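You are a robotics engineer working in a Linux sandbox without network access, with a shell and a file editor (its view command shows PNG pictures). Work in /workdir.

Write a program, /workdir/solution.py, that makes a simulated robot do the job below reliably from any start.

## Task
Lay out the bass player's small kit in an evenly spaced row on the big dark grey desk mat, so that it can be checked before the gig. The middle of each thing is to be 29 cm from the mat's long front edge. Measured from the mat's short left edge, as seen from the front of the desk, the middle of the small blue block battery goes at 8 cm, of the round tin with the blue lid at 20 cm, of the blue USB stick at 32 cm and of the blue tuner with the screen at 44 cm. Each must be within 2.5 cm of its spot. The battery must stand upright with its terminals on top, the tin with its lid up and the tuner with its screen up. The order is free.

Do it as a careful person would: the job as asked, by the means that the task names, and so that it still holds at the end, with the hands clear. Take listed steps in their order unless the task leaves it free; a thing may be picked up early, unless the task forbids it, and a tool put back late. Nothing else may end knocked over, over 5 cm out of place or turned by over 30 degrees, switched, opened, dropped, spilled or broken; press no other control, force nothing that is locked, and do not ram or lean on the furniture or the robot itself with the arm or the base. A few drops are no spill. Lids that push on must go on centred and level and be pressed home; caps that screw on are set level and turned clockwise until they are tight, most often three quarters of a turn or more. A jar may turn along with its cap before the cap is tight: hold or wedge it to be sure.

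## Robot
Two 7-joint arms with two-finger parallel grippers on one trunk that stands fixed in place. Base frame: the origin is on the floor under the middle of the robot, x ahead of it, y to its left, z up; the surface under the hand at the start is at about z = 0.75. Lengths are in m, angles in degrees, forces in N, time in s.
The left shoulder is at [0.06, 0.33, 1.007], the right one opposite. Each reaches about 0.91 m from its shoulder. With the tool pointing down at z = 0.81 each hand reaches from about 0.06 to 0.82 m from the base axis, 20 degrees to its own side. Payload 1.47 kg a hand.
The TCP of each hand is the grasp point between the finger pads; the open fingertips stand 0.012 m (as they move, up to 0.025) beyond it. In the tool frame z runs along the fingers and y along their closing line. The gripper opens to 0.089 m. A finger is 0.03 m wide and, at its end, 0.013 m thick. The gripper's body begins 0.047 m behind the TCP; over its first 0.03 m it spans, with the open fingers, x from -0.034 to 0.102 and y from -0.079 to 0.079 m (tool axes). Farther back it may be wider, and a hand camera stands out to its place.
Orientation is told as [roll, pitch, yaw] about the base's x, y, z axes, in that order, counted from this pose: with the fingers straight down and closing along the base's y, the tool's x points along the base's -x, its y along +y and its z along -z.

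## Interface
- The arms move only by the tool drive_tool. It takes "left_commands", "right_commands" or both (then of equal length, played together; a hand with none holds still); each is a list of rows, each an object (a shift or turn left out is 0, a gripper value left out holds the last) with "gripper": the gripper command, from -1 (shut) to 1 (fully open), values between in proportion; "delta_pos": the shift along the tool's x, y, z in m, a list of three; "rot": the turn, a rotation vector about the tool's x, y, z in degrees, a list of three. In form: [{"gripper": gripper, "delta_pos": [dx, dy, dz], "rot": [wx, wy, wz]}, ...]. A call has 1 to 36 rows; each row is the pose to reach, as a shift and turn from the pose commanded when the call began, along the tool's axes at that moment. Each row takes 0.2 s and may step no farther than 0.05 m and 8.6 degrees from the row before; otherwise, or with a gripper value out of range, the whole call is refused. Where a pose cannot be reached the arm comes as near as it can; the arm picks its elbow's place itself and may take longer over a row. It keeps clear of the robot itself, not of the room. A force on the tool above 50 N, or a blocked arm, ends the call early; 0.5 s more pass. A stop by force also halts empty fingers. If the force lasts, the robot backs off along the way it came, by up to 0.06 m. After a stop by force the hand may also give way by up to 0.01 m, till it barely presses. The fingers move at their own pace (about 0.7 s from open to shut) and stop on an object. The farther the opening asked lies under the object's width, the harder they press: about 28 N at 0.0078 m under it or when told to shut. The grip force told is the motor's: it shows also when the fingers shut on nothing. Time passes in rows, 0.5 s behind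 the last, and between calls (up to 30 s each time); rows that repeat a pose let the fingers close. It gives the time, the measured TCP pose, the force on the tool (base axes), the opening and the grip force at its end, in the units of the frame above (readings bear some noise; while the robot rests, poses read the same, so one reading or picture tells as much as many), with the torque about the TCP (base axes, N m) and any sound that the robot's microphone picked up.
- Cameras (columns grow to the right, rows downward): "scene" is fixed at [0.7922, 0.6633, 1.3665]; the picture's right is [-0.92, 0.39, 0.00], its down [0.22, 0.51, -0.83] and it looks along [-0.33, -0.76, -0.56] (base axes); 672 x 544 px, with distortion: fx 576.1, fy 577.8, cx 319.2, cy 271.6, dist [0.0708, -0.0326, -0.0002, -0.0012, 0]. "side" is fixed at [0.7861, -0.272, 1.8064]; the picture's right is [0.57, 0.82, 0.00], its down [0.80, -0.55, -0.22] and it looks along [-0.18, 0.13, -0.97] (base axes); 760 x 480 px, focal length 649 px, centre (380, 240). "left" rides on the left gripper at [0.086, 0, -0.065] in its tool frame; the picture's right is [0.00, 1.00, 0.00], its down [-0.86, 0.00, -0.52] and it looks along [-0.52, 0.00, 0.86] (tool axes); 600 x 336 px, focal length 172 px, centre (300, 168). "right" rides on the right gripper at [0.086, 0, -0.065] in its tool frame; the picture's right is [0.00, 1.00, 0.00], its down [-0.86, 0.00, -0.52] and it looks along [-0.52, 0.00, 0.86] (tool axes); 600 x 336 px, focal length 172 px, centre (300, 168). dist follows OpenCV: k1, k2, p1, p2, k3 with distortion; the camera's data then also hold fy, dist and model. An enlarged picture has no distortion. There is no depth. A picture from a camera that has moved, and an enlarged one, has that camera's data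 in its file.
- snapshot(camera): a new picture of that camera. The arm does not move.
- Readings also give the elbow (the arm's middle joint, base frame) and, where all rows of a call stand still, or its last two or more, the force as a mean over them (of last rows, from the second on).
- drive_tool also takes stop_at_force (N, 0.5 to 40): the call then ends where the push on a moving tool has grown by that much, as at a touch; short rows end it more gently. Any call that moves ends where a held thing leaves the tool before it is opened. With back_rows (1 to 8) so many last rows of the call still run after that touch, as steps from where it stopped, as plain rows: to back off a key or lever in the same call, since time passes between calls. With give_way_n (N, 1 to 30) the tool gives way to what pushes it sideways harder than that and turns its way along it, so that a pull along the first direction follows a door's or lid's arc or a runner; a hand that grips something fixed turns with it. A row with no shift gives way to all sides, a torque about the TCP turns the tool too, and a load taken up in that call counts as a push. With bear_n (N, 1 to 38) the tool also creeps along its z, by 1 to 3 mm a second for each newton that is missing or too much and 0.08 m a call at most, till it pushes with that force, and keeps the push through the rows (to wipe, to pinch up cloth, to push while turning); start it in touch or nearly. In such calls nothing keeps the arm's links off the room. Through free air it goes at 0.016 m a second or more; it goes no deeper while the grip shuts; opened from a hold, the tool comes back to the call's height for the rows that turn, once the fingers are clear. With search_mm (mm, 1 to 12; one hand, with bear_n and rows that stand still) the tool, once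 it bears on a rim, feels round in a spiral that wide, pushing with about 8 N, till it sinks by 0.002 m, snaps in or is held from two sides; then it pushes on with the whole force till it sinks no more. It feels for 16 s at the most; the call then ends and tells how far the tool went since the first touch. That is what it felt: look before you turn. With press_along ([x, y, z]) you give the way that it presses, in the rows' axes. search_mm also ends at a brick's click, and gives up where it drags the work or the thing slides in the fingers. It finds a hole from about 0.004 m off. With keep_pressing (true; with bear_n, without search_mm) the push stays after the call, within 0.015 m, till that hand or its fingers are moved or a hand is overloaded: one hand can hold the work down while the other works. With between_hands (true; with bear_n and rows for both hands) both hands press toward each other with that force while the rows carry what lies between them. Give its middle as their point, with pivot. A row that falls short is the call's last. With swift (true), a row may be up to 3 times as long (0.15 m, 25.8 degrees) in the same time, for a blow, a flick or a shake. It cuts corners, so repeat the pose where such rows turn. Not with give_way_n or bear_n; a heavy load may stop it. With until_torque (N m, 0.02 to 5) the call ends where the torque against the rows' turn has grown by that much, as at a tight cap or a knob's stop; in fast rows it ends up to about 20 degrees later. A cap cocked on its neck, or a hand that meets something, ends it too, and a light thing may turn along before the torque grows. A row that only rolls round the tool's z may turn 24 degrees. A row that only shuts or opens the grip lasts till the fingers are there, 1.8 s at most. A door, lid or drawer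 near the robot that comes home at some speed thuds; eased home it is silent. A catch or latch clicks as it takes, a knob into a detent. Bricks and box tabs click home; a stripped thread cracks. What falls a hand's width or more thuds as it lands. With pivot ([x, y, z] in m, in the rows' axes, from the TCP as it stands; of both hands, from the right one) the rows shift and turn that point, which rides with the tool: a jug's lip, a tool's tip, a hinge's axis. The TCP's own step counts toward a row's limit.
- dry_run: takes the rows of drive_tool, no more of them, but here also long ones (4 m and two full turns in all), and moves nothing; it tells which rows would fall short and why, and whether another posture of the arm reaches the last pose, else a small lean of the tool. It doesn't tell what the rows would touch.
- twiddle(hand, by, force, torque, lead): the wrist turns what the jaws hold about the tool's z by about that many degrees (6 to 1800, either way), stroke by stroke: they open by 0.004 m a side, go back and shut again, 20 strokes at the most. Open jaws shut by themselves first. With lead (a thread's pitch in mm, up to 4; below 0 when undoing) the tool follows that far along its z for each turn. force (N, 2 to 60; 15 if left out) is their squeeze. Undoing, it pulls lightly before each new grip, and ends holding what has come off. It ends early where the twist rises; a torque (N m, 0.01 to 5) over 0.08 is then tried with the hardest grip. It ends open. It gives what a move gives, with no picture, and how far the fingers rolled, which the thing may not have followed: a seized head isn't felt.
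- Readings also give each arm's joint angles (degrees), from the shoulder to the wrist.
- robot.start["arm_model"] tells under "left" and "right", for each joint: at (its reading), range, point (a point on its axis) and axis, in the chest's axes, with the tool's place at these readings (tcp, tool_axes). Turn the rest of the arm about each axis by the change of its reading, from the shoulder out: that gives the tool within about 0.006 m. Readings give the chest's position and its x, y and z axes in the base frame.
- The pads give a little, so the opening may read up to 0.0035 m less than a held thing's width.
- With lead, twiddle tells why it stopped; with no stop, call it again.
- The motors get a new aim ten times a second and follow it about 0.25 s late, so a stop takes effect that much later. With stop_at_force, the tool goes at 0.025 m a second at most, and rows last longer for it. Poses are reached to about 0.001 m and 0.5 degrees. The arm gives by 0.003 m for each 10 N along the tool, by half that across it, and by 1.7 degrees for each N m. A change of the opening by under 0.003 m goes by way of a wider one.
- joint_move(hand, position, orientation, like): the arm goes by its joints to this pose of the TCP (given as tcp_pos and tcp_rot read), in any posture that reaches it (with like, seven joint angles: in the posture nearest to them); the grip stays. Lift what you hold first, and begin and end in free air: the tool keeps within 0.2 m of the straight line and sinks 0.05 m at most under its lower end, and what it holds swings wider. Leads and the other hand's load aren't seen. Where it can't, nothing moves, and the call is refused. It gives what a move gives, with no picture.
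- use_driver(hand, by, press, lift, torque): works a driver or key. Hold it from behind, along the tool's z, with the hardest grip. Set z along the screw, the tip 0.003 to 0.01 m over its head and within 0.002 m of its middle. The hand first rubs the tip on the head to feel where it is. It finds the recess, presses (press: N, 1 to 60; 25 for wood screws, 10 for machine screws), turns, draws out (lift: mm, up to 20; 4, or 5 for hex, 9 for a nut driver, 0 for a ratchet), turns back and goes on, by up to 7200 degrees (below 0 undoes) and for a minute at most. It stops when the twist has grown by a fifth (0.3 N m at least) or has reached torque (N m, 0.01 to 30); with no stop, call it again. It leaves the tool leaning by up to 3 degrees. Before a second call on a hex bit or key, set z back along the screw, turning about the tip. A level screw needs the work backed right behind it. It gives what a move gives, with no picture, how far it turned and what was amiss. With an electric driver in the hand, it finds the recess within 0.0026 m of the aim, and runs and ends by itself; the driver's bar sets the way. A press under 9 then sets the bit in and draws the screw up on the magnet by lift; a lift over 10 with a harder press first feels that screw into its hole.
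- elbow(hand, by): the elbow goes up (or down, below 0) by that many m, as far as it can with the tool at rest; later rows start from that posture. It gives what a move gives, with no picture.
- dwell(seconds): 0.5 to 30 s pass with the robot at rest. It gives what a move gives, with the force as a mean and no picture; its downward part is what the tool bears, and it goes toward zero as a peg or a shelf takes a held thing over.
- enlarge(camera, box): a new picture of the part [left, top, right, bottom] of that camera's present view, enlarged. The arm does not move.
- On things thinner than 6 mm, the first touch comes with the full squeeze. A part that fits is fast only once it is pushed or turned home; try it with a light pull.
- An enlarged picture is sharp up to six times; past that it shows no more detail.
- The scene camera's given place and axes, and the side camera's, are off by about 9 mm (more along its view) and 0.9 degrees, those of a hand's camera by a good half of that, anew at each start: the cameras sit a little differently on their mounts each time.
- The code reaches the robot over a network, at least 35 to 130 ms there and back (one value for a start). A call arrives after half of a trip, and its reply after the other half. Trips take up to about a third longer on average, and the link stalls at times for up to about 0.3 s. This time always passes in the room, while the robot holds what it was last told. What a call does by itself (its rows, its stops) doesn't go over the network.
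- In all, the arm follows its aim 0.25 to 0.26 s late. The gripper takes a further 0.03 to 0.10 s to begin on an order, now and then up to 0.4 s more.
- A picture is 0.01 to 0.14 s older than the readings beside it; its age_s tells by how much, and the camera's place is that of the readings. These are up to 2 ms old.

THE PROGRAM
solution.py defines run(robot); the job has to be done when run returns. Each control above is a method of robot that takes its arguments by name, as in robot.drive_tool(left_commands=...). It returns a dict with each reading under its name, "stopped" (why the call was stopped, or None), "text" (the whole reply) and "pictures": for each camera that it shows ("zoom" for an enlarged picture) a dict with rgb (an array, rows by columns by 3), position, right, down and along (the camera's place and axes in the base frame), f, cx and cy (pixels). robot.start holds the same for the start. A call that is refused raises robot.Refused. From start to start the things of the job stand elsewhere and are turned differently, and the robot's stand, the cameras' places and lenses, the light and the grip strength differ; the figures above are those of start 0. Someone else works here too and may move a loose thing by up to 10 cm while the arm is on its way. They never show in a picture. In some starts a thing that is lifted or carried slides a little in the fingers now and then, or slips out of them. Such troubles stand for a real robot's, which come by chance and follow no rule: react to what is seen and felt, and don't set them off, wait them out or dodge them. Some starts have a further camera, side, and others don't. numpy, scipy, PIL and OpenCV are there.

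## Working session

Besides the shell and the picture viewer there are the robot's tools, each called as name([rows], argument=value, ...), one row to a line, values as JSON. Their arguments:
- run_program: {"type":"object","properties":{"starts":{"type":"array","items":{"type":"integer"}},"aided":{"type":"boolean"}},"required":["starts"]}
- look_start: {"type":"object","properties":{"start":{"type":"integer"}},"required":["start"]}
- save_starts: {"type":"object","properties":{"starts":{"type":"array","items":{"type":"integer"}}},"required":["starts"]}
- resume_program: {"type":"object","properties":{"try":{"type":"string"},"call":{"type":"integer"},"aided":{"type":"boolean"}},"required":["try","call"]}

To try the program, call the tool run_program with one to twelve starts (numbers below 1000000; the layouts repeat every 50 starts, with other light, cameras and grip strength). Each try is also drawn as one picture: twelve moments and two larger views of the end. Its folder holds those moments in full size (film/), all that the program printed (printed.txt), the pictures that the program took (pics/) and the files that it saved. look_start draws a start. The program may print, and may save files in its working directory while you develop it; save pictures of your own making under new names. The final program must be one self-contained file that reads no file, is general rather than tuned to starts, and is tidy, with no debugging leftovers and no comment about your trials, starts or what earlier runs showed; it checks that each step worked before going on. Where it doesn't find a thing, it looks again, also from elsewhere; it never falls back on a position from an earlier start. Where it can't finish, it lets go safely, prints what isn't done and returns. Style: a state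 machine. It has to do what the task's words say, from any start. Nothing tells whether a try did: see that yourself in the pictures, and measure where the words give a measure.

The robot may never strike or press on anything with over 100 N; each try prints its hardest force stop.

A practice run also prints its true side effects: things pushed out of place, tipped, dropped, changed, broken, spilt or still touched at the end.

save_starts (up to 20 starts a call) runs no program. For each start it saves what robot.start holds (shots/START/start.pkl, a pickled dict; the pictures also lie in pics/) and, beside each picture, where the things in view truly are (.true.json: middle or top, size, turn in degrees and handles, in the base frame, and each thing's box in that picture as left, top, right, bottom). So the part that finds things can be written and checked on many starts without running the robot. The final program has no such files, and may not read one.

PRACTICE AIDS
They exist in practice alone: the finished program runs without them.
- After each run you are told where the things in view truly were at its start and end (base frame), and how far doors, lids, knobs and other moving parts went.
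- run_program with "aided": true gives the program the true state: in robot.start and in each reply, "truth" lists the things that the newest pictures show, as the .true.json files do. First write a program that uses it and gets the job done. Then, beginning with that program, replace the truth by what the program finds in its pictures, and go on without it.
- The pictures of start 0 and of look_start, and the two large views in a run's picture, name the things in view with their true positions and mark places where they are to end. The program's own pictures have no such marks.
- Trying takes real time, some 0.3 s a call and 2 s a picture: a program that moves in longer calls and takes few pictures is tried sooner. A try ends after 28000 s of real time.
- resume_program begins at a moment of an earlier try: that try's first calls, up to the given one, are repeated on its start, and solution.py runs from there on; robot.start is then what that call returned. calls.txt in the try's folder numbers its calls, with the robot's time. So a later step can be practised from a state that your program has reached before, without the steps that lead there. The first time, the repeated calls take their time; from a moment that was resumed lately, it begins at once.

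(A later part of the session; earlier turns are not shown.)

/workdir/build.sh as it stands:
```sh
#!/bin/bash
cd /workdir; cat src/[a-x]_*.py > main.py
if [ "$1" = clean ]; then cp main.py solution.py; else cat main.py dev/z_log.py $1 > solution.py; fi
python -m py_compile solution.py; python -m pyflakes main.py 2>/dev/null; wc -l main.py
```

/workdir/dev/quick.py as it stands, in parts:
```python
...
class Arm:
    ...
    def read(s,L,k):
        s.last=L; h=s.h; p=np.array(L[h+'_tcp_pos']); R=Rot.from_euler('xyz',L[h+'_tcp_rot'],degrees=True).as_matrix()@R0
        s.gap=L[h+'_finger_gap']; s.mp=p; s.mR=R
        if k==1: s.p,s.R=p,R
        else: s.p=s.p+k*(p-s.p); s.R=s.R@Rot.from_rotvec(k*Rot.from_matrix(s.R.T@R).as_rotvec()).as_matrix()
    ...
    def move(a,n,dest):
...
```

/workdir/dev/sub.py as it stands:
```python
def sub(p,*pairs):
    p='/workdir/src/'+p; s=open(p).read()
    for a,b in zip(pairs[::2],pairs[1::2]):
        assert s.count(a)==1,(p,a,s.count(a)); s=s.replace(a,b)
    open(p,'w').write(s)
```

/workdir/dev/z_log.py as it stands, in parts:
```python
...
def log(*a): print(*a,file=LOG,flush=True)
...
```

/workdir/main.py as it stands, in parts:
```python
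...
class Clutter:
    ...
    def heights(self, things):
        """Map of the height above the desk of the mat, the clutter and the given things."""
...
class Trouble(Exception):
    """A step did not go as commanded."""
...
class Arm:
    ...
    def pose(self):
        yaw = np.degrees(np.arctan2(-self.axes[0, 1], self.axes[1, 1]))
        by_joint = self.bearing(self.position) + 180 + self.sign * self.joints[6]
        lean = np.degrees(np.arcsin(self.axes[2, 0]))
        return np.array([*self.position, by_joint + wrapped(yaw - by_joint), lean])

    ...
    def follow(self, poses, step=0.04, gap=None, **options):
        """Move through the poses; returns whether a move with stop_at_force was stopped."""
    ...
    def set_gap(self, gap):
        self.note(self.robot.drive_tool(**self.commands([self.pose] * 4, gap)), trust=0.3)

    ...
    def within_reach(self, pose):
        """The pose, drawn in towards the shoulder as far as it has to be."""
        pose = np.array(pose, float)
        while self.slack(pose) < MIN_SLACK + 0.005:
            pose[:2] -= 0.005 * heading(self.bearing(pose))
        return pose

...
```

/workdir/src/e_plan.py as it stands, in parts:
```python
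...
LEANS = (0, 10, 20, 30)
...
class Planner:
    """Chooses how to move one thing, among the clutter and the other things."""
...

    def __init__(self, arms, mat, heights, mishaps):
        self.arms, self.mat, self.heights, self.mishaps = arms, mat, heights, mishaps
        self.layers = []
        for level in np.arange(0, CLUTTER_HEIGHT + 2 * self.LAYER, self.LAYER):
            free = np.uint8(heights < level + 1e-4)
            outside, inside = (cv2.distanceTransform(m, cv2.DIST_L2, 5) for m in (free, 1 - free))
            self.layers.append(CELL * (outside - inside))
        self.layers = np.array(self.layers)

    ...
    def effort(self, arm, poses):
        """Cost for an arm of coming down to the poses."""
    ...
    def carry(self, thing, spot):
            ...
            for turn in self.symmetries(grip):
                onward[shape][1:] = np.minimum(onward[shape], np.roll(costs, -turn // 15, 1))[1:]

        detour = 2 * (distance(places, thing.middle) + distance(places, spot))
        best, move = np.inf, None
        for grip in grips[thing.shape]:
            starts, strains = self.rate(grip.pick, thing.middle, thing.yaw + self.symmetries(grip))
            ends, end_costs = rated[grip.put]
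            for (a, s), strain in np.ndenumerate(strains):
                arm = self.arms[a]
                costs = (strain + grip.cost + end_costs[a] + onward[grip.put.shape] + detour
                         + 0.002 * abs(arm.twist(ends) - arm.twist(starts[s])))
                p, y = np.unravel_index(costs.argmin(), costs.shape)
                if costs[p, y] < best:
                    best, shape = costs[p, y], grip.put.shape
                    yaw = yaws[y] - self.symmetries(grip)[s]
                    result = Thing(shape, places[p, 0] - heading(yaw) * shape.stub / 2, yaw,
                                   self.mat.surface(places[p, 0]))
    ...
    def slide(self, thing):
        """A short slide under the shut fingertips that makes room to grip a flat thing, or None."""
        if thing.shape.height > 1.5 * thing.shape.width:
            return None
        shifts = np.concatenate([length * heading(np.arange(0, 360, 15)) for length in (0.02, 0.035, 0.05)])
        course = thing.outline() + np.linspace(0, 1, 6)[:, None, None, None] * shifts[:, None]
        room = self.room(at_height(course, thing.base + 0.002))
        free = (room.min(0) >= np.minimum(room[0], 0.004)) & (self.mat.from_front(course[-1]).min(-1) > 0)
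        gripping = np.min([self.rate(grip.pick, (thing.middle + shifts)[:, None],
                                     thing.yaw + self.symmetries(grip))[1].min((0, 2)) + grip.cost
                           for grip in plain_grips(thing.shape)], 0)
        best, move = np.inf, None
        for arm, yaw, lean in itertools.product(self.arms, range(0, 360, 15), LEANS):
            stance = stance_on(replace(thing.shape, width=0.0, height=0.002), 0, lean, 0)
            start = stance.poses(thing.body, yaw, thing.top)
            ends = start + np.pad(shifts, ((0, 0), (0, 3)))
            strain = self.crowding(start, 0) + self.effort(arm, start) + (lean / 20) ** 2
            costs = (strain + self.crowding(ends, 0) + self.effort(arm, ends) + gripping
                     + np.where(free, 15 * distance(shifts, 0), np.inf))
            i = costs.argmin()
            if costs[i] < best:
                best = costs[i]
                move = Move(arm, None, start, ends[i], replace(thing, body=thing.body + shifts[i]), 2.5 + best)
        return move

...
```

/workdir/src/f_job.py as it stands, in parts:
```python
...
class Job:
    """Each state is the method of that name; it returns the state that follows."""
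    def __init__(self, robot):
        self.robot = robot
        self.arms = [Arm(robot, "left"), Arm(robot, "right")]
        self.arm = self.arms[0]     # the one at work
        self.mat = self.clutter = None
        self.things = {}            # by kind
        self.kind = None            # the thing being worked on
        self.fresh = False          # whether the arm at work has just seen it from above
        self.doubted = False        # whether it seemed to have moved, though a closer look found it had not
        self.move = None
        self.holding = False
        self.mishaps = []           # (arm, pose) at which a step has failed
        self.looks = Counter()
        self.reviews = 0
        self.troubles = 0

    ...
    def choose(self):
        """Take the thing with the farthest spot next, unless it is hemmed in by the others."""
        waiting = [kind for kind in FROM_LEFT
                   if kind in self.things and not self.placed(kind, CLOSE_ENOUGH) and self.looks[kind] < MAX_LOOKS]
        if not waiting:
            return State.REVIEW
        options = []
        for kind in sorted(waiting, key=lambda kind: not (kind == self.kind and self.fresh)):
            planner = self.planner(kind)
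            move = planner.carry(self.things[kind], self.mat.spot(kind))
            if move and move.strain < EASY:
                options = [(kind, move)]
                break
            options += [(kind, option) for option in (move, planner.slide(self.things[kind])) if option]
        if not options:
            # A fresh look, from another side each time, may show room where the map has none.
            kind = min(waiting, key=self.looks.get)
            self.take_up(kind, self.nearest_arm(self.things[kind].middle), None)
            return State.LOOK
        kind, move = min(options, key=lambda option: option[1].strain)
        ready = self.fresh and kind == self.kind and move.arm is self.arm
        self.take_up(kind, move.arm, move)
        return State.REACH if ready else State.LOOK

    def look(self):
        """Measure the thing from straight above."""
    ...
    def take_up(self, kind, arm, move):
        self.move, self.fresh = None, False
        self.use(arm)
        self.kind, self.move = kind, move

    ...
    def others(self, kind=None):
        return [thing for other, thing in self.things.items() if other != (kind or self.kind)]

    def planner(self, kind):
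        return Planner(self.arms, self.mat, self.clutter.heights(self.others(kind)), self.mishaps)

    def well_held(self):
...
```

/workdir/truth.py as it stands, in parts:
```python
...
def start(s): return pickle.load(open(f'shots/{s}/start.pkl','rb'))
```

run_program(starts=[7,2,3,5,6,8], aided=true)

```text
start 7: the program ran to its end; ended at 372 s after 181 calls; force stops 0; side effects: none; picture: runs/012_start7/film.png
truly, at the start (base frame, m): block battery middle [0.622, 0.234, 0.774], turned -82.0 degrees; desk mat top [0.61, -0.25, 0.755], turned -90.0 degrees; pick tin middle [0.6, 0.32, 0.76], turned -90.0 degrees; usb stick middle [0.63, 0.1, 0.754], turned -90.0 degrees; chromatic tuner middle [0.463, 0.338, 0.758], turned -90.0 degrees; a tuning key middle [0.419, 0.151, 0.773], turned to -0.0 degrees (shut 0.0, open 540.0); d tuning key middle [0.506, 0.162, 0.773], turned to 0.0 degrees (shut 0.0, open 540.0); e tuning key middle [0.408, 0.099, 0.773], turned to -0.0 degrees (shut 0.0, open 540.0); g tuning key middle [0.519, 0.107, 0.773], turned to 0.0 degrees (shut 0.0, open 540.0); tuner power button middle [0.449, 0.304, 0.77], slid to -0.0 (shut 0.0, open 0.002); pick tin lid middle [0.6, 0.32, 0.769], turned -90.0 degrees; e string middle [0.436, -0.392, 0.81], slid to -0.0 (shut 0.0, open 0.002); a string middle [0.451, -0.391, 0.81], slid to -0.0 (shut 0.0, open 0.002); d string middle [0.465, -0.39, 0.81], slid to 0.0 (shut 0.0, open 0.002); g string middle [0.479, -0.389, 0.81], slid to 0.0 (shut 0.0, open 0.002); treble d piano key middle [0.742, 0.17, 0.777], slid to -0.0 (shut 0.0, open 0.006)
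truly, at the end (base frame, m): block battery middle [0.619, -0.047, 0.779], turned -1.0 degrees; desk mat top [0.61, -0.25, 0.755], turned -90.0 degrees; pick tin middle [0.619, -0.169, 0.765], turned -76.0 degrees; usb stick middle [0.63, 0.1, 0.754], turned -90.0 degrees; chromatic tuner middle [0.618, -0.409, 0.763], turned -136.0 degrees; neck pickup knob middle [0.558, -0.722, 0.805], turned to 300.0 degrees (shut 0.0, open 300.0); bass guitar middle [0.458, -0.349, 0.783], turned -91.0 degrees; guitar pick middle [0.565, -0.762, 0.798], turned 90.0 degrees; bridge pickup knob middle [0.578, -0.798, 0.805], turned to 300.0 degrees (shut 0.0, open 300.0); pick middle [0.601, 0.685, 0.751], turned 112.0 degrees; guitar pick middle [0.367, -0.746, 0.798], turned -160.0 degrees; tone knob middle [0.553, -0.825, 0.805], turned to 300.0 degrees (shut 0.0, open 300.0); primary mouse button middle [0.667, -0.711, 0.777], slid to -0.0 (shut 0.0, open 0.001); pick middle [0.635, 0.708, 0.751], turned 9.0 degrees; g string middle [0.479, -0.389, 0.81], slid to 0.0 (shut 0.0, open 0.002); d string middle [0.465, -0.39, 0.81], slid to 0.0 (shut 0.0, open 0.002)
truly, parts that move: a tuning key turns from 0 (shut) to 540 (open) degrees: -0 at the start, -0 to -0 on the way, -0 at the end; d tuning key turns from 0 (shut) to 540 (open) degrees: 0 at the start, 0 to 0 on the way, 0 at the end; e tuning key turns from 0 (shut) to 540 (open) degrees: -0 at the start, -0 to -0 on the way, -0 at the end; g tuning key turns from 0 (shut) to 540 (open) degrees: 0 at the start, 0 to 0 on the way, 0 at the end; tuner power button slides from 0 (shut) to 2 (open) mm: -0 at the start, -0 to -0 on the way, -0 at the end; e string slides from 0 (shut) to 2 (open) mm: -0 at the start, -0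 to -0 on the way, -0 at the end; a string slides from 0 (shut) to 2 (open) mm: -0 at the start, -0 to -0 on the way, -0 at the end; d string slides from 0 (shut) to 2 (open) mm: 0 at the start, 0 to 0 on the way, 0 at the end
The tuner is 43.8 cm from the mat's left edge and 28.7 cm from its front edge.
Not done: the USB stick is not standing on its spot.
The tin is 19.7 cm from the mat's left edge and 28.4 cm from its front edge.
The battery is 7.6 cm from the mat's left edge and 28.1 cm from its front edge.

start 2: the program ran to its end; ended at 231 s after 113 calls; force stops 0; side effects: none; picture: runs/012_start2/film.png
truly, at the start (base frame, m): block battery middle [0.68, 0.15, 0.774], turned -90.0 degrees; desk mat top [0.66, -0.3, 0.755], turned -90.0 degrees; pick tin middle [0.65, 0.27, 0.76], turned -90.0 degrees; usb stick middle [0.68, 0.05, 0.754], turned -90.0 degrees; chromatic tuner middle [0.541, 0.264, 0.758], turned -90.0 degrees; e string middle [0.486, -0.442, 0.81], slid to -0.0 (shut 0.0, open 0.002); a string middle [0.501, -0.441, 0.81], slid to -0.0 (shut 0.0, open 0.002); d string middle [0.515, -0.44, 0.81], slid to 0.0 (shut 0.0, open 0.002); g string middle [0.529, -0.439, 0.81], slid to 0.0 (shut 0.0, open 0.002); pick middle [0.651, 0.635, 0.751], turned 112.0 degrees; ribbed desk mat middle [0.622, -0.422, 0.752], turned -91.0 degrees; pick middle [0.685, 0.658, 0.751], turned 9.0 degrees; slop bowl middle [0.67, 0.805, 0.779], turned -90.0 degrees; e tuning key middle [0.458, 0.049, 0.773], turned to -0.0 degrees (shut 0.0, open 540.0); alt key middle [0.769, -0.233, 0.782], slid to -0.0 (shut 0.0, open 0.004); system key middle [0.769, -0.209, 0.782], slid to -0.0 (shut 0.0, open 0.004)
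truly, at the end (base frame, m): block battery middle [0.67, -0.1, 0.779], turned -1.0 degrees; desk mat top [0.66, -0.3, 0.755], turned -90.0 degrees; pick tin middle [0.671, -0.22, 0.765], turned -155.0 degrees; usb stick middle [0.671, -0.34, 0.759], turned 179.0 degrees; chromatic tuner middle [0.669, -0.46, 0.763], turned 179.0 degrees; bass guitar middle [0.508, -0.399, 0.783], turned -91.0 degrees; neck pickup knob middle [0.608, -0.772, 0.805], turned to 300.0 degrees (shut 0.0, open 300.0); d string middle [0.515, -0.44, 0.81], slid to 0.0 (shut 0.0, open 0.002); a string middle [0.501, -0.441, 0.81], slid to -0.0 (shut 0.0, open 0.002); g string middle [0.529, -0.439, 0.81], slid to 0.0 (shut 0.0, open 0.002); e string middle [0.486, -0.442, 0.81], slid to -0.0 (shut 0.0, open 0.002); guitar pick middle [0.417, -0.796, 0.798], turned -160.0 degrees; guitar pick middle [0.615, -0.812, 0.798], turned 90.0 degrees; tuner power button middle [0.636, -0.445, 0.775], slid to -0.0 (shut 0.0, open 0.002); bridge pickup knob middle [0.628, -0.848, 0.805], turned to 300.0 degrees (shut 0.0, open 300.0); tone knob middle [0.603, -0.875, 0.805], turned to 300.0 degrees (shut 0.0, open 300.0)
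truly, parts that move: e string slides from 0 (shut) to 2 (open) mm: -0 at the start, -0 to -0 on the way, -0 at the end; a string slides from 0 (shut) to 2 (open) mm: -0 at the start, -0 to -0 on the way, -0 at the end; d string slides from 0 (shut) to 2 (open) mm: 0 at the start, 0 to 0 on the way, 0 at the end; g string slides from 0 (shut) to 2 (open) mm: 0 at the start, 0 to 0 on the way, 0 at the end; e tuning key turns from 0 (shut) to 540 (open) degrees: -0 at the start, -0 to -0 on the way, -0 at the end; alt key slides from 0 (shut) to 4 (open) mm: -0 at the start, -0 to -0 on the way, -0 at the end; system key slides from 0 (shut) to 4 (open) mm: -0 at the start, -0 to -0 on the way, -0 at the end; neck pickup knob turns from 0 (shut) to 300 (open) degrees: 300 at the start, 300 to 300 on the way, 300 at the end
The tuner is 43.8 cm from the mat's left edge and 28.8 cm from its front edge.
The USB stick is 31.8 cm from the mat's left edge and 28.7 cm from its front edge.
The tin is 19.8 cm from the mat's left edge and 28.5 cm from its front edge.
The battery is 7.9 cm from the mat's left edge and 28.2 cm from its front edge.

start 3: the program ran to its end; ended at 291 s after 153 calls; force stops 0; side effects: none; picture: runs/012_start3/film.png
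truly, at the start (base frame, m): block battery middle [0.664, 0.245, 0.774], turned 143.0 degrees; desk mat top [0.66, -0.25, 0.755], turned -90.0 degrees; pick tin middle [0.65, 0.32, 0.76], turned -90.0 degrees; usb stick middle [0.68, 0.1, 0.754], turned -90.0 degrees; chromatic tuner middle [0.507, 0.335, 0.758], turned -90.0 degrees; g string middle [0.529, -0.389, 0.81], slid to 0.0 (shut 0.0, open 0.002); d string middle [0.515, -0.39, 0.81], slid to 0.0 (shut 0.0, open 0.002); a string middle [0.501, -0.391, 0.81], slid to -0.0 (shut 0.0, open 0.002); e string middle [0.486, -0.392, 0.81], slid to -0.0 (shut 0.0, open 0.002); ribbed desk mat middle [0.622, -0.372, 0.752], turned -91.0 degrees; space bar middle [0.769, -0.254, 0.782], slid to -0.0 (shut 0.0, open 0.004); alt key middle [0.769, -0.183, 0.782], slid to -0.0 (shut 0.0, open 0.004); second alt key middle [0.769, -0.325, 0.782], slid to -0.0 (shut 0.0, open 0.004); b key middle [0.788, -0.252, 0.782], slid to -0.0 (shut 0.0, open 0.004); n key middle [0.788, -0.271, 0.782], slid to -0.0 (shut 0.0, open 0.004); system key middle [0.769, -0.159, 0.782], slid to -0.0 (shut 0.0, open 0.004)
truly, at the end (base frame, m): block battery middle [0.67, -0.049, 0.779], turned 179.0 degrees; desk mat top [0.66, -0.25, 0.755], turned -90.0 degrees; pick tin middle [0.668, -0.168, 0.765], turned -76.0 degrees; usb stick middle [0.669, -0.289, 0.759], turned 179.0 degrees; chromatic tuner middle [0.668, -0.409, 0.763], turned 178.0 degrees; bass guitar middle [0.508, -0.349, 0.783], turned -91.0 degrees; neck pickup knob middle [0.608, -0.722, 0.805], turned to 300.0 degrees (shut 0.0, open 300.0); guitar pick middle [0.417, -0.746, 0.798], turned -160.0 degrees; guitar pick middle [0.615, -0.762, 0.798], turned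 90.0 degrees; pick middle [0.651, 0.685, 0.751], turned 112.0 degrees; a string middle [0.501, -0.391, 0.81], slid to -0.0 (shut 0.0, open 0.002); d string middle [0.515, -0.39, 0.81], slid to 0.0 (shut 0.0, open 0.002); e string middle [0.486, -0.392, 0.81], slid to -0.0 (shut 0.0, open 0.002); g string middle [0.529, -0.389, 0.81], slid to 0.0 (shut 0.0, open 0.002); primary mouse button middle [0.717, -0.711, 0.777], slid to -0.0 (shut 0.0, open 0.001); pick middle [0.685, 0.708, 0.751], turned 9.0 degrees
truly, parts that move: g string slides from 0 (shut) to 2 (open) mm: 0 at the start, 0 to 0 on the way, 0 at the end; d string slides from 0 (shut) to 2 (open) mm: 0 at the start, 0 to 0 on the way, 0 at the end; a string slides from 0 (shut) to 2 (open) mm: -0 at the start, -0 to -0 on the way, -0 at the end; e string slides from 0 (shut) to 2 (open) mm: -0 at the start, -0 to -0 on the way, -0 at the end; space bar slides from 0 (shut) to 4 (open) mm: -0 at the start, -0 to -0 on the way, -0 at the end; alt key slides from 0 (shut) to 4 (open) mm: -0 at the start, -0 to -0 on the way, -0 at the end; second alt key slides from 0 (shut) to 4 (open) mm: -0 at the start, -0 to -0 on the way, -0 at the end; b key slides from 0 (shut) to 4 (open) mm: -0 at the start, -0 to -0 on the way, -0 at the end
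CARRY: stopped in row 12 (right hand): the held thing left the tool; the commanded pose is now the measured one
The tuner is 43.7 cm from the mat's left edge and 28.7 cm from its front edge.
The USB stick is 31.8 cm from the mat's left edge and 28.6 cm from its front edge.
The tin is 19.6 cm from the mat's left edge and 28.3 cm from its front edge.
The battery is 7.7 cm from the mat's left edge and 28.2 cm from its front edge.

start 5: the program ran to its end; ended at 293 s after 159 calls; force stops 0; side effects: none; picture: runs/012_start5/film.png
truly, at the start (base frame, m): block battery middle [0.68, 0.2, 0.774], turned -90.0 degrees; desk mat top [0.66, -0.25, 0.755], turned -90.0 degrees; pick tin middle [0.65, 0.32, 0.76], turned -90.0 degrees; usb stick middle [0.68, 0.1, 0.754], turned -90.0 degrees; chromatic tuner middle [0.532, 0.32, 0.758], turned -90.0 degrees; a tuning key middle [0.469, 0.151, 0.773], turned to -0.0 degrees (shut 0.0, open 540.0); e tuning key middle [0.458, 0.099, 0.773], turned to -0.0 degrees (shut 0.0, open 540.0); d tuning key middle [0.556, 0.162, 0.773], turned to 0.0 degrees (shut 0.0, open 540.0); g tuning key middle [0.569, 0.107, 0.773], turned to 0.0 degrees (shut 0.0, open 540.0); e string middle [0.486, -0.392, 0.81], slid to -0.0 (shut 0.0, open 0.002); a string middle [0.501, -0.391, 0.81], slid to -0.0 (shut 0.0, open 0.002); d string middle [0.515, -0.39, 0.81], slid to 0.0 (shut 0.0, open 0.002); g string middle [0.529, -0.389, 0.81], slid to 0.0 (shut 0.0, open 0.002); pick tin lid middle [0.65, 0.32, 0.769], turned -90.0 degrees; ribbed desk mat middle [0.622, -0.372, 0.752], turned -91.0 degrees; treble f piano key middle [0.792, 0.134, 0.777], slid to -0.0 (shut 0.0, open 0.006)
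truly, at the end (base frame, m): block battery middle [0.673, -0.05, 0.779], turned -136.0 degrees; desk mat top [0.66, -0.25, 0.755], turned -90.0 degrees; pick tin middle [0.671, -0.169, 0.765], turned -121.0 degrees; usb stick middle [0.671, -0.289, 0.759], turned 179.0 degrees; chromatic tuner middle [0.67, -0.41, 0.763], turned 179.0 degrees; bass guitar middle [0.508, -0.349, 0.783], turned -91.0 degrees; neck pickup knob middle [0.608, -0.722, 0.805], turned to 300.0 degrees (shut 0.0, open 300.0); guitar pick middle [0.417, -0.746, 0.798], turned -160.0 degrees; guitar pick middle [0.615, -0.762, 0.798], turned 90.0 degrees; bridge pickup knob middle [0.628, -0.798, 0.805], turned to 300.0 degrees (shut 0.0, open 300.0); tone knob middle [0.603, -0.825, 0.805], turned to 300.0 degrees (shut 0.0, open 300.0); pick middle [0.651, 0.685, 0.751], turned 112.0 degrees; a string middle [0.501, -0.391, 0.81], slid to -0.0 (shut 0.0, open 0.002); d string middle [0.515, -0.39, 0.81], slid to 0.0 (shut 0.0, open 0.002); e string middle [0.486, -0.392, 0.81], slid to -0.0 (shut 0.0, open 0.002); g string middle [0.529, -0.389, 0.81], slid to 0.0 (shut 0.0, open 0.002)
truly, parts that move: a tuning key turns from 0 (shut) to 540 (open) degrees: -0 at the start, -0 to -0 on the way, -0 at the end; e tuning key turns from 0 (shut) to 540 (open) degrees: -0 at the start, -0 to -0 on the way, -0 at the end; d tuning key turns from 0 (shut) to 540 (open) degrees: 0 at the start, 0 to 0 on the way, 0 at the end; g tuning key turns from 0 (shut) to 540 (open) degrees: 0 at the start, 0 to 0 on the way, 0 at the end; e string slides from 0 (shut) to 2 (open) mm: -0 at the start, -0 to -0 on the way, -0 at the end; a string slides from 0 (shut) to 2 (open) mm: -0 at the start,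 -0 to -0 on the way, -0 at the end; d string slides from 0 (shut) to 2 (open) mm: 0 at the start, 0 to 0 on the way, 0 at the end; g string slides from 0 (shut) to 2 (open) mm: 0 at the start, 0 to 0 on the way, 0 at the end
The tuner is 43.8 cm from the mat's left edge and 28.8 cm from its front edge.
The USB stick is 31.7 cm from the mat's left edge and 28.7 cm from its front edge.
The tin is 19.8 cm from the mat's left edge and 28.5 cm from its front edge.
The battery is 7.9 cm from the mat's left edge and 28.4 cm from its front edge.

start 6: the program ran to its end; ended at 222 s after 113 calls; force stops 0; side effects: none; picture: runs/012_start6/film.png
truly, at the start (base frame, m): block battery middle [0.68, 0.15, 0.774], turned -90.0 degrees; desk mat top [0.66, -0.3, 0.755], turned -90.0 degrees; pick tin middle [0.65, 0.27, 0.76], turned -90.0 degrees; usb stick middle [0.68, 0.05, 0.754], turned -90.0 degrees; chromatic tuner middle [0.527, 0.27, 0.758], turned -90.0 degrees; e string middle [0.486, -0.442, 0.81], slid to -0.0 (shut 0.0, open 0.002); a string middle [0.501, -0.441, 0.81], slid to -0.0 (shut 0.0, open 0.002); d string middle [0.515, -0.44, 0.81], slid to 0.0 (shut 0.0, open 0.002); g string middle [0.529, -0.439, 0.81], slid to 0.0 (shut 0.0, open 0.002); e tuning key middle [0.458, 0.049, 0.773], turned to -0.0 degrees (shut 0.0, open 540.0); pick middle [0.651, 0.635, 0.751], turned 112.0 degrees; g tuning key middle [0.569, 0.057, 0.773], turned to 0.0 degrees (shut 0.0, open 540.0); pick middle [0.685, 0.658, 0.751], turned 9.0 degrees; slop bowl middle [0.67, 0.805, 0.779], turned -90.0 degrees; a tuning key middle [0.469, 0.101, 0.773], turned to -0.0 degrees (shut 0.0, open 540.0); ribbed desk mat middle [0.622, -0.422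, 0.752], turned -91.0 degrees
truly, at the end (base frame, m): block battery middle [0.672, -0.099, 0.779], turned -1.0 degrees; desk mat top [0.66, -0.3, 0.755], turned -90.0 degrees; pick tin middle [0.671, -0.22, 0.765], turned -160.0 degrees; usb stick middle [0.67, -0.339, 0.759], turned 179.0 degrees; chromatic tuner middle [0.668, -0.459, 0.763], turned 179.0 degrees; bass guitar middle [0.508, -0.399, 0.783], turned -91.0 degrees; neck pickup knob middle [0.608, -0.772, 0.805], turned to 300.0 degrees (shut 0.0, open 300.0); d string middle [0.515, -0.44, 0.81], slid to 0.0 (shut 0.0, open 0.002); a string middle [0.501, -0.441, 0.81], slid to -0.0 (shut 0.0, open 0.002); g string middle [0.529, -0.439, 0.81], slid to 0.0 (shut 0.0, open 0.002); e string middle [0.486, -0.442, 0.81], slid to -0.0 (shut 0.0, open 0.002); guitar pick middle [0.417, -0.796, 0.798], turned -160.0 degrees; pick middle [0.651, 0.635, 0.751], turned 112.0 degrees; guitar pick middle [0.615, -0.812, 0.798], turned 90.0 degrees; pick middle [0.685, 0.658, 0.751], turned 9.0 degrees; tuner power button middle [0.634, -0.444, 0.775], slid to -0.0 (shut 0.0, open 0.002)
truly, parts that move: e string slides from 0 (shut) to 2 (open) mm: -0 at the start, -0 to -0 on the way, -0 at the end; a string slides from 0 (shut) to 2 (open) mm: -0 at the start, -0 to -0 on the way, -0 at the end; d string slides from 0 (shut) to 2 (open) mm: 0 at the start, 0 to 0 on the way, 0 at the end; g string slides from 0 (shut) to 2 (open) mm: 0 at the start, 0 to 0 on the way, 0 at the end; e tuning key turns from 0 (shut) to 540 (open) degrees: -0 at the start, -0 to -0 on the way, -0 at the end; g tuning key turns from 0 (shut) to 540 (open) degrees: 0 at the start, 0 to 0 on the way, 0 at the end; a tuning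 key turns from 0 (shut) to 540 (open) degrees: -0 at the start, -0 to -0 on the way, -0 at the end; neck pickup knob turns from 0 (shut) to 300 (open) degrees: 300 at the start, 300 to 300 on the way, 300 at the end
The tuner is 43.7 cm from the mat's left edge and 28.6 cm from its front edge.
The USB stick is 31.7 cm from the mat's left edge and 28.6 cm from its front edge.
The tin is 19.9 cm from the mat's left edge and 28.5 cm from its front edge.
The battery is 7.8 cm from the mat's left edge and 28.3 cm from its front edge.

start 8: the program ran to its end; ended at 253 s after 134 calls; force stops 0; side effects: none; picture: runs/012_start8/film.png
truly, at the start (base frame, m): block battery middle [0.68, 0.15, 0.774], turned -90.0 degrees; desk mat top [0.66, -0.3, 0.755], turned -90.0 degrees; pick tin middle [0.65, 0.27, 0.76], turned -90.0 degrees; usb stick middle [0.68, 0.05, 0.754], turned -90.0 degrees; chromatic tuner middle [0.56, 0.26, 0.758], turned -90.0 degrees; a tuning key middle [0.469, 0.101, 0.773], turned to -0.0 degrees (shut 0.0, open 540.0); e tuning key middle [0.458, 0.049, 0.773], turned to -0.0 degrees (shut 0.0, open 540.0); d tuning key middle [0.556, 0.112, 0.773], turned to 0.0 degrees (shut 0.0, open 540.0); g tuning key middle [0.569, 0.057, 0.773], turned to 0.0 degrees (shut 0.0, open 540.0); tuner power button middle [0.546, 0.226, 0.77], slid to -0.0 (shut 0.0, open 0.002); e string middle [0.486, -0.442, 0.81], slid to -0.0 (shut 0.0, open 0.002); a string middle [0.501, -0.441, 0.81], slid to -0.0 (shut 0.0, open 0.002); d string middle [0.515, -0.44, 0.81], slid to 0.0 (shut 0.0, open 0.002); g string middle [0.529, -0.439, 0.81], slid to 0.0 (shut 0.0, open 0.002); pick tin lid middle [0.65, 0.27, 0.769],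 turned -90.0 degrees; ribbed desk mat middle [0.622, -0.422, 0.752], turned -91.0 degrees
truly, at the end (base frame, m): block battery middle [0.669, -0.099, 0.779], turned -1.0 degrees; desk mat top [0.66, -0.3, 0.755], turned -90.0 degrees; pick tin middle [0.67, -0.219, 0.765], turned -138.0 degrees; usb stick middle [0.669, -0.34, 0.759], turned 179.0 degrees; chromatic tuner middle [0.668, -0.459, 0.763], turned -151.0 degrees; bass guitar middle [0.508, -0.399, 0.783], turned -91.0 degrees; d string middle [0.515, -0.44, 0.81], slid to 0.0 (shut 0.0, open 0.002); a string middle [0.501, -0.441, 0.81], slid to -0.0 (shut 0.0, open 0.002); g string middle [0.529, -0.439, 0.81], slid to 0.0 (shut 0.0, open 0.002); e string middle [0.486, -0.442, 0.81], slid to -0.0 (shut 0.0, open 0.002); neck pickup knob middle [0.608, -0.772, 0.805], turned to 300.0 degrees (shut 0.0, open 300.0); pick middle [0.651, 0.635, 0.751], turned 112.0 degrees; guitar pick middle [0.417, -0.796, 0.798], turned -160.0 degrees; guitar pick middle [0.615, -0.812, 0.798], turned 90.0 degrees; tuner power button middle [0.632, -0.463, 0.775], slid to -0.0 (shut 0.0, open 0.002); pick middle [0.685, 0.658, 0.751], turned 9.0 degrees
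truly, parts that move: a tuning key turns from 0 (shut) to 540 (open) degrees: -0 at the start, -0 to -0 on the way, -0 at the end; e tuning key turns from 0 (shut) to 540 (open) degrees: -0 at the start, -0 to -0 on the way, -0 at the end; d tuning key turns from 0 (shut) to 540 (open) degrees: 0 at the start, 0 to 0 on the way, 0 at the end; g tuning key turns from 0 (shut) to 540 (open) degrees: 0 at the start, 0 to 0 on the way, 0 at the end; tuner power button slides from 0 (shut) to 2 (open) mm: -0 at the start, -0 to -0 on the way, -0 at the end; e string slides from 0 (shut) to 2 (open) mm: -0 at the start, -0 to -0 on the way, -0 at the end; a string slides from 0 (shut) to 2 (open) mm: -0 at the start, -0 to -0 on the way, -0 at the end; d string slides from 0 (shut) to 2 (open) mm: 0 at the start, 0 to 0 on the way, 0 at the end
The tuner is 43.7 cm from the mat's left edge and 28.7 cm from its front edge.
The USB stick is 31.7 cm from the mat's left edge and 28.6 cm from its front edge.
The tin is 19.7 cm from the mat's left edge and 28.5 cm from its front edge.
The battery is 7.8 cm from the mat's left edge and 28.1 cm from its front edge.
```

```bash
cd /workdir && python /tmp/sum.py runs/012_start*; grep -n "USB" runs/012_start7/log.txt | head -60
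```

```text
== runs/012_start2
  mat Mat(corner=array([ 0.38986655, -0.01714383]), yaw=np.float64(-1.10510
  tuner r (0.541,0.261) y270 l20 -> (0.665,-0.460) y178 l20 s0.4 
  USB stick r (0.680,0.048) y270 l20 -> (0.668,-0.340) y178 l20 s1.1 
  tin l (0.648,0.269) y214 l30 -> (0.669,-0.219) y148 l30 s0.0 
  battery l (0.680,0.154) y90 l20 -> (0.667,-0.100) y178 l20 s0.2 
    REVIEW battery left
  looks 8 reach 4 grasp 4 median err 0.6 min j6 14
== runs/012_start3
  mat Mat(corner=array([0.38947372, 0.0347736 ]), yaw=np.float64(-1.2113687
  tuner r (0.506,0.332) y269 l30 -> (0.664,-0.410) y208 l30 s0.3 
    TROUBLE stopped in row 12 (right hand): the held thing left the tool; the commanded pose is now the measured one
    RECOVER tuner right
  tuner r (0.661,-0.176) y226 l10 -> (0.665,-0.408) y178 l10 s0.0 
  USB stick l (0.680,0.100) y90 l0 -> (0.632,-0.016) y73 l0 s0.4 
  USB stick r (0.632,-0.016) y253 l0 -> (0.668,-0.288) y178 l0 s0.0 
  tin l (0.649,0.321) y135 l20 -> (0.668,-0.168) y148 l20 s0.0 
  battery l (0.663,0.246) y143 l10 -> (0.669,-0.048) y178 l10 s0.0 
    REVIEW battery left
  looks 12 reach 6 grasp 6 median err 0.6 min j6 12
== runs/012_start5
  mat Mat(corner=array([0.39014412, 0.03343842]), yaw=np.float64(-1.1374819
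  tuner l (0.532,0.319) y270 l0 -> (0.608,-0.040) y208 l0 s0.1 
  tuner r (0.610,-0.041) y209 l0 -> (0.668,-0.409) y178 l0 s0.0 
  USB stick l (0.680,0.099) y90 l0 -> (0.632,-0.016) y73 l0 s0.4 
  USB stick r (0.633,-0.016) y254 l0 -> (0.669,-0.289) y178 l0 s0.0 
  tin l (0.649,0.319) y180 l20 -> (0.669,-0.169) y148 l20 s0.0 
  battery l (0.679,0.199) y179 l10 -> (0.671,-0.049) y133 l10 s0.0 
    REVIEW battery left
  looks 13 reach 6 grasp 6 median err 0.7 min j6 11
== runs/012_start6
  mat Mat(corner=array([ 0.39026104, -0.01665999]), yaw=np.float64(-1.11006
  tuner r (0.528,0.267) y270 l20 -> (0.666,-0.459) y178 l20 s0.2 
  USB stick r (0.681,0.049) y270 l20 -> (0.669,-0.339) y178 l20 s0.9 
  tin l (0.649,0.269) y218 l30 -> (0.669,-0.219) y148 l30 s0.0 
  battery l (0.680,0.154) y89 l20 -> (0.667,-0.099) y178 l20 s2.4 
    REVIEW battery left
  looks 8 reach 4 grasp 4 median err 0.6499999999999999 min j6 14
== runs/012_start7
  mat Mat(corner=array([0.33989751, 0.03403735]), yaw=np.float64(-1.1359400
      est battery [0.622  0.2341] 94 h 0.045 misfit 0.30 False err [0.  0.1] -4 tilt 0
  tuner r (0.464,0.335) y270 l30 -> (0.616,-0.411) y223 l30 s0.0 
  tin l (0.599,0.321) y150 l20 -> (0.619,-0.168) y163 l20 s0.0 
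  battery l (0.622,0.235) y97 l10 -> (0.620,-0.049) y178 l10 s0.1 
    REVIEW battery left
  looks 23 reach 3 grasp 3 median err 0.8 min j6 12
== runs/012_start8
  mat Mat(corner=array([ 0.38945174, -0.01665133]), yaw=np.float64(-1.18275
  USB stick r (0.680,0.049) y270 l20 -> (0.667,-0.340) y178 l20 s0.8 
  tin l (0.649,0.269) y179 l10 -> (0.631,-0.088) y148 l10 s0.0 
  tin r (0.633,-0.088) y195 l0 -> (0.669,-0.220) y178 l0 s0.0 
  tuner r (0.560,0.257) y270 l30 -> (0.664,-0.461) y208 l30 s0.2 
  battery l (0.680,0.151) y90 l20 -> (0.668,-0.100) y178 l20 s0.4 
    REVIEW battery left
  looks 10 reach 5 grasp 5 median err 0.7 min j6 14
33:  est USB stick [0.6299 0.0984] -90 h 0.009 misfit 0.41 True err [-0.1 -1.6] 0 tilt 0
79:  plan USB stick left [  0.63    0.098   0.777 450.211   0.   ] [ 0.584 -0.088  0.782 73.864  0.   ] strain 0.7 [0.031 0.04 ]  cpu 1.0
80:LOOK USB stick left
84:  est USB stick [0.63   0.0995] -90 h 0.009 misfit 0.33 True err [ 0.  -0.5] 0 tilt 0
85:CHOOSE USB stick left
88:  plan USB stick right [  0.63    0.098   0.779 269.96   10.   ] [  0.617  -0.289   0.784 178.864  10.   ] strain 1.8 [0.025 0.04 ]  cpu 1.0
89:LOOK USB stick right
93:  est USB stick [0.6309 0.0996] -90 h 0.009 misfit 0.34 True err [ 0.9 -0.4] 0 tilt 0
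94:CHOOSE USB stick right
97:  plan USB stick left [  0.631   0.1     0.777 449.865   0.   ] [ 0.608 -0.04   0.782 73.864  0.   ] strain 0.4 [0.036 0.04 ]  cpu 0.9
98:LOOK USB stick left
102:  est USB stick [0.6301 0.0995] -90 h 0.009 misfit 0.31 True err [ 0.1 -0.5] 0 tilt 0
103:CHOOSE USB stick left
106:  plan USB stick right [  0.63    0.098   0.779 270.169  10.   ] [  0.617  -0.289   0.784 178.864  10.   ] strain 1.8 [0.025 0.04 ]  cpu 0.8
107:LOOK USB stick right
111:  est USB stick [0.631  0.0996] -90 h 0.009 misfit 0.29 True err [ 1.  -0.4] 0 tilt 0
112:CHOOSE USB stick right
115:  plan USB stick left [  0.631   0.1     0.777 450.12    0.   ] [ 0.608 -0.04   0.782 73.864  0.   ] strain 0.5 [0.033 0.04 ]  cpu 1.3
116:LOOK USB stick left
120:  est USB stick [0.6301 0.0993] -90 h 0.009 misfit 0.28 True err [ 0.1 -0.7] 0 tilt 0
121:CHOOSE USB stick left
124:  plan USB stick right [  0.63    0.098   0.779 270.097  10.   ] [  0.617  -0.289   0.784 178.864  10.   ] strain 1.8 [0.025 0.04 ]  cpu 1.1
125:LOOK USB stick right
129:  est USB stick [0.6309 0.0995] -90 h 0.009 misfit 0.33 True err [ 0.9 -0.5] 0 tilt 0
130:CHOOSE USB stick right
133:  plan USB stick left [  0.631   0.1     0.777 450.232   0.   ] [ 0.608 -0.04   0.782 73.864  0.   ] strain 0.5 [0.034 0.04 ]  cpu 1.1
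134:LOOK USB stick left
138:  est USB stick [0.6301 0.0992] -90 h 0.009 misfit 0.34 True err [ 0.1 -0.8] 0 tilt 0
139:CHOOSE USB stick left
142:  plan USB stick right [  0.63    0.098   0.779 270.403  10.   ] [  0.617  -0.289   0.784 178.864  10.   ] strain 1.8 [0.025 0.04 ]  cpu 1.1
143:LOOK USB stick right
147:  est USB stick [0.6309 0.0994] -90 h 0.009 misfit 0.25 True err [ 0.9 -0.6] 0 tilt 0
148:CHOOSE USB stick right
151:  plan USB stick left [  0.631   0.099   0.777 450.338   0.   ] [ 0.584 -0.088  0.782 73.864  0.   ] strain 0.4 [0.036 0.04 ]  cpu 0.9
152:LOOK USB stick left
156:  est USB stick [0.6302 0.0992] -90 h 0.009 misfit 0.30 True err [ 0.2 -0.8] 0 tilt 0
157:CHOOSE USB stick left
160:  plan USB stick right [  0.63    0.098   0.779 270.294  10.   ] [  0.617  -0.289   0.784 178.864  10.   ] strain 1.8 [0.025 0.04 ]  cpu 0.8
161:LOOK USB stick right
165:  est USB stick [0.6309 0.0994] -90 h 0.009 misfit 0.31 True err [ 0.9 -0.6] 0 tilt 0
166:CHOOSE USB stick right
169:  plan USB stick left [  0.631   0.099   0.777 449.949   0.   ] [ 0.608 -0.04   0.782 73.864  0.   ] strain 0.4 [0.036 0.04 ]  cpu 1.0
170:LOOK USB stick left
174:  est USB stick [0.6304 0.0992] -90 h 0.009 misfit 0.33 True err [ 0.4 -0.8] 0 tilt 0
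175:CHOOSE USB stick left
178:  plan USB stick right [  0.63    0.098   0.779 270.468  10.   ] [  0.617  -0.289   0.784 178.864  10.   ] strain 1.8 [0.025 0.04 ]  cpu 0.8
179:LOOK USB stick right
183:  est USB stick [0.6309 0.0995] -90 h 0.009 misfit 0.26 True err [ 0.9 -0.5] 0 tilt 0
184:CHOOSE USB stick right
187:  plan USB stick left [  0.631   0.099   0.777 450.336   0.   ] [ 0.584 -0.088  0.782 73.864  0.   ] strain 0.4 [0.036 0.04 ]  cpu 1.0
188:LOOK USB stick left
192:  est USB stick [0.6303 0.0995] -90 h 0.009 misfit 0.34 True err [ 0.3 -0.5] 0 tilt 0
193:CHOOSE USB stick left
196:  plan USB stick right [  0.63    0.098   0.779 270.414  10.   ] [  0.617  -0.289   0.784 178.864  10.   ] strain 1.8 [0.025 0.04 ]  cpu 1.1
197:LOOK USB stick right
201:  est USB stick [0.6309 0.0996] -90 h 0.009 misfit 0.34 True err [ 0.9 -0.4] 0 tilt 0
202:CHOOSE USB stick right
205:  plan USB stick left [  0.631   0.1     0.777 450.071   0.   ] [ 0.608 -0.04   0.782 73.864  0.   ] strain 0.4 [0.036 0.04 ]  cpu 0.8
206:LOOK USB stick left
210:  est USB stick [0.6303 0.0992] -90 h 0.009 misfit 0.31 True err [ 0.3 -0.8] 0 tilt 0
```

View /workdir/runs/012_start7/map.png

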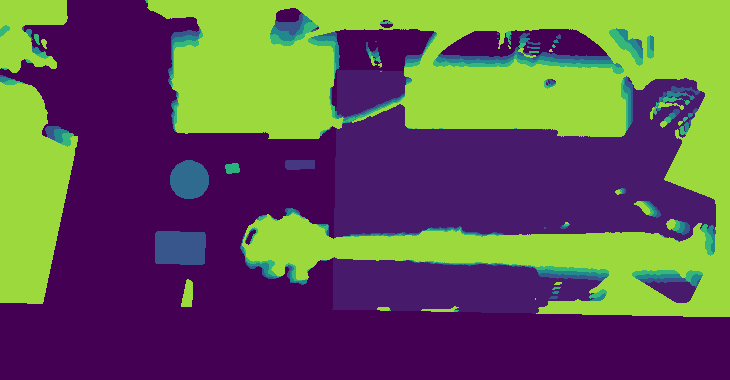

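```bash
cd /workdir && cat > /tmp/e.py <<'EOF'
exec(open('/workdir/dev/sub.py').read())
sub('e_plan.py',
'''    def __init__(self, arms, mat, heights, mishaps):
        self.arms, self.mat, self.heights, self.mishaps = arms, mat, heights, mishaps
''','''    def __init__(self, arms, mat, heights, mishaps, handicaps):
        self.arms, self.mat, self.heights, self.mishaps = arms, mat, heights, mishaps
        self.handicaps = handicaps      # for each arm, the cost of being the one to begin
''',
'''            for (a, s), strain in np.ndenumerate(strains):
''','''            for (a, s), strain in np.ndenumerate(strains + self.handicaps[:, None]):
''',
'''        for arm, yaw, lean in itertools.product(self.arms, range(0, 360, 15), LEANS):''',
'''        for (arm, handicap), yaw, lean in itertools.product(zip(self.arms, self.handicaps), range(0, 360, 15), LEANS):''',
'''self.effort(arm, start) + (lean / 20) ** 2''','''self.effort(arm, start) + (lean / 20) ** 2 + handicap''')
sub('f_job.py',
'''        ready = self.fresh and kind == self.kind and move.arm is self.arm
        self.take_up(kind, move.arm, move)
''','''        ready = self.ready(kind, move.arm)
        self.replans = 0 if ready else self.replans + 1
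        self.take_up(kind, move.arm, move)
''',
'''key=lambda kind: not (kind == self.kind and self.fresh))''','''key=lambda kind: not self.ready(kind, self.arm))''',
'''    def planner(self, kind):
        return Planner(self.arms, self.mat, self.clutter.heights(self.others(kind)), self.mishaps)
''','''    def ready(self, kind, arm):
        """Whether the arm could go for the thing without another look."""
        return self.fresh and kind == self.kind and arm is self.arm

    def planner(self, kind):
        # Each change of plan makes the next one dearer, so that close calls do not go to and fro.
        handicaps = np.array([0.0 if self.ready(kind, arm) else 0.8 * self.replans for arm in self.arms])
        return Planner(self.arms, self.mat, self.clutter.heights(self.others(kind)), self.mishaps, handicaps)
''',
'''        self.looks = Counter()
''','''        self.replans = 0            # since a hand last went for a thing
        self.looks = Counter()
''')
EOF
python /tmp/e.py
cat > dev/topple.py <<'EOF'

# dev: drop the battery, tilted, somewhere on its first trip
_carry=Job.carry
def carry(self):
    if self.kind=='battery' and not hasattr(self,'dropped'):
        self.dropped=True
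        rng=np.random.default_rng(int(abs(self.robot.start['left_tcp_pos'][0])*1e4))
        route=self.planner(self.kind).route(self.move,self.arm.pose,self.move.end)
        n=int(rng.uniform(.25,1)*len(route))+1
        self.arm.follow(route[:1],.015); self.arm.follow(route[1:n+1],.03)
        p=self.arm.pose.copy(); p[3]+=rng.uniform(-30,30); p[4]=42
        self.arm.follow([self.arm.within_reach(p)]); self.arm.set_gap(.06)
        log('  TROUBLE dropped on purpose')
        raise Trouble('dropped on purpose')
    return _carry(self)
Job.carry=carry
EOF
./build.sh dev/topple.py
```

```text
1334 main.py
```

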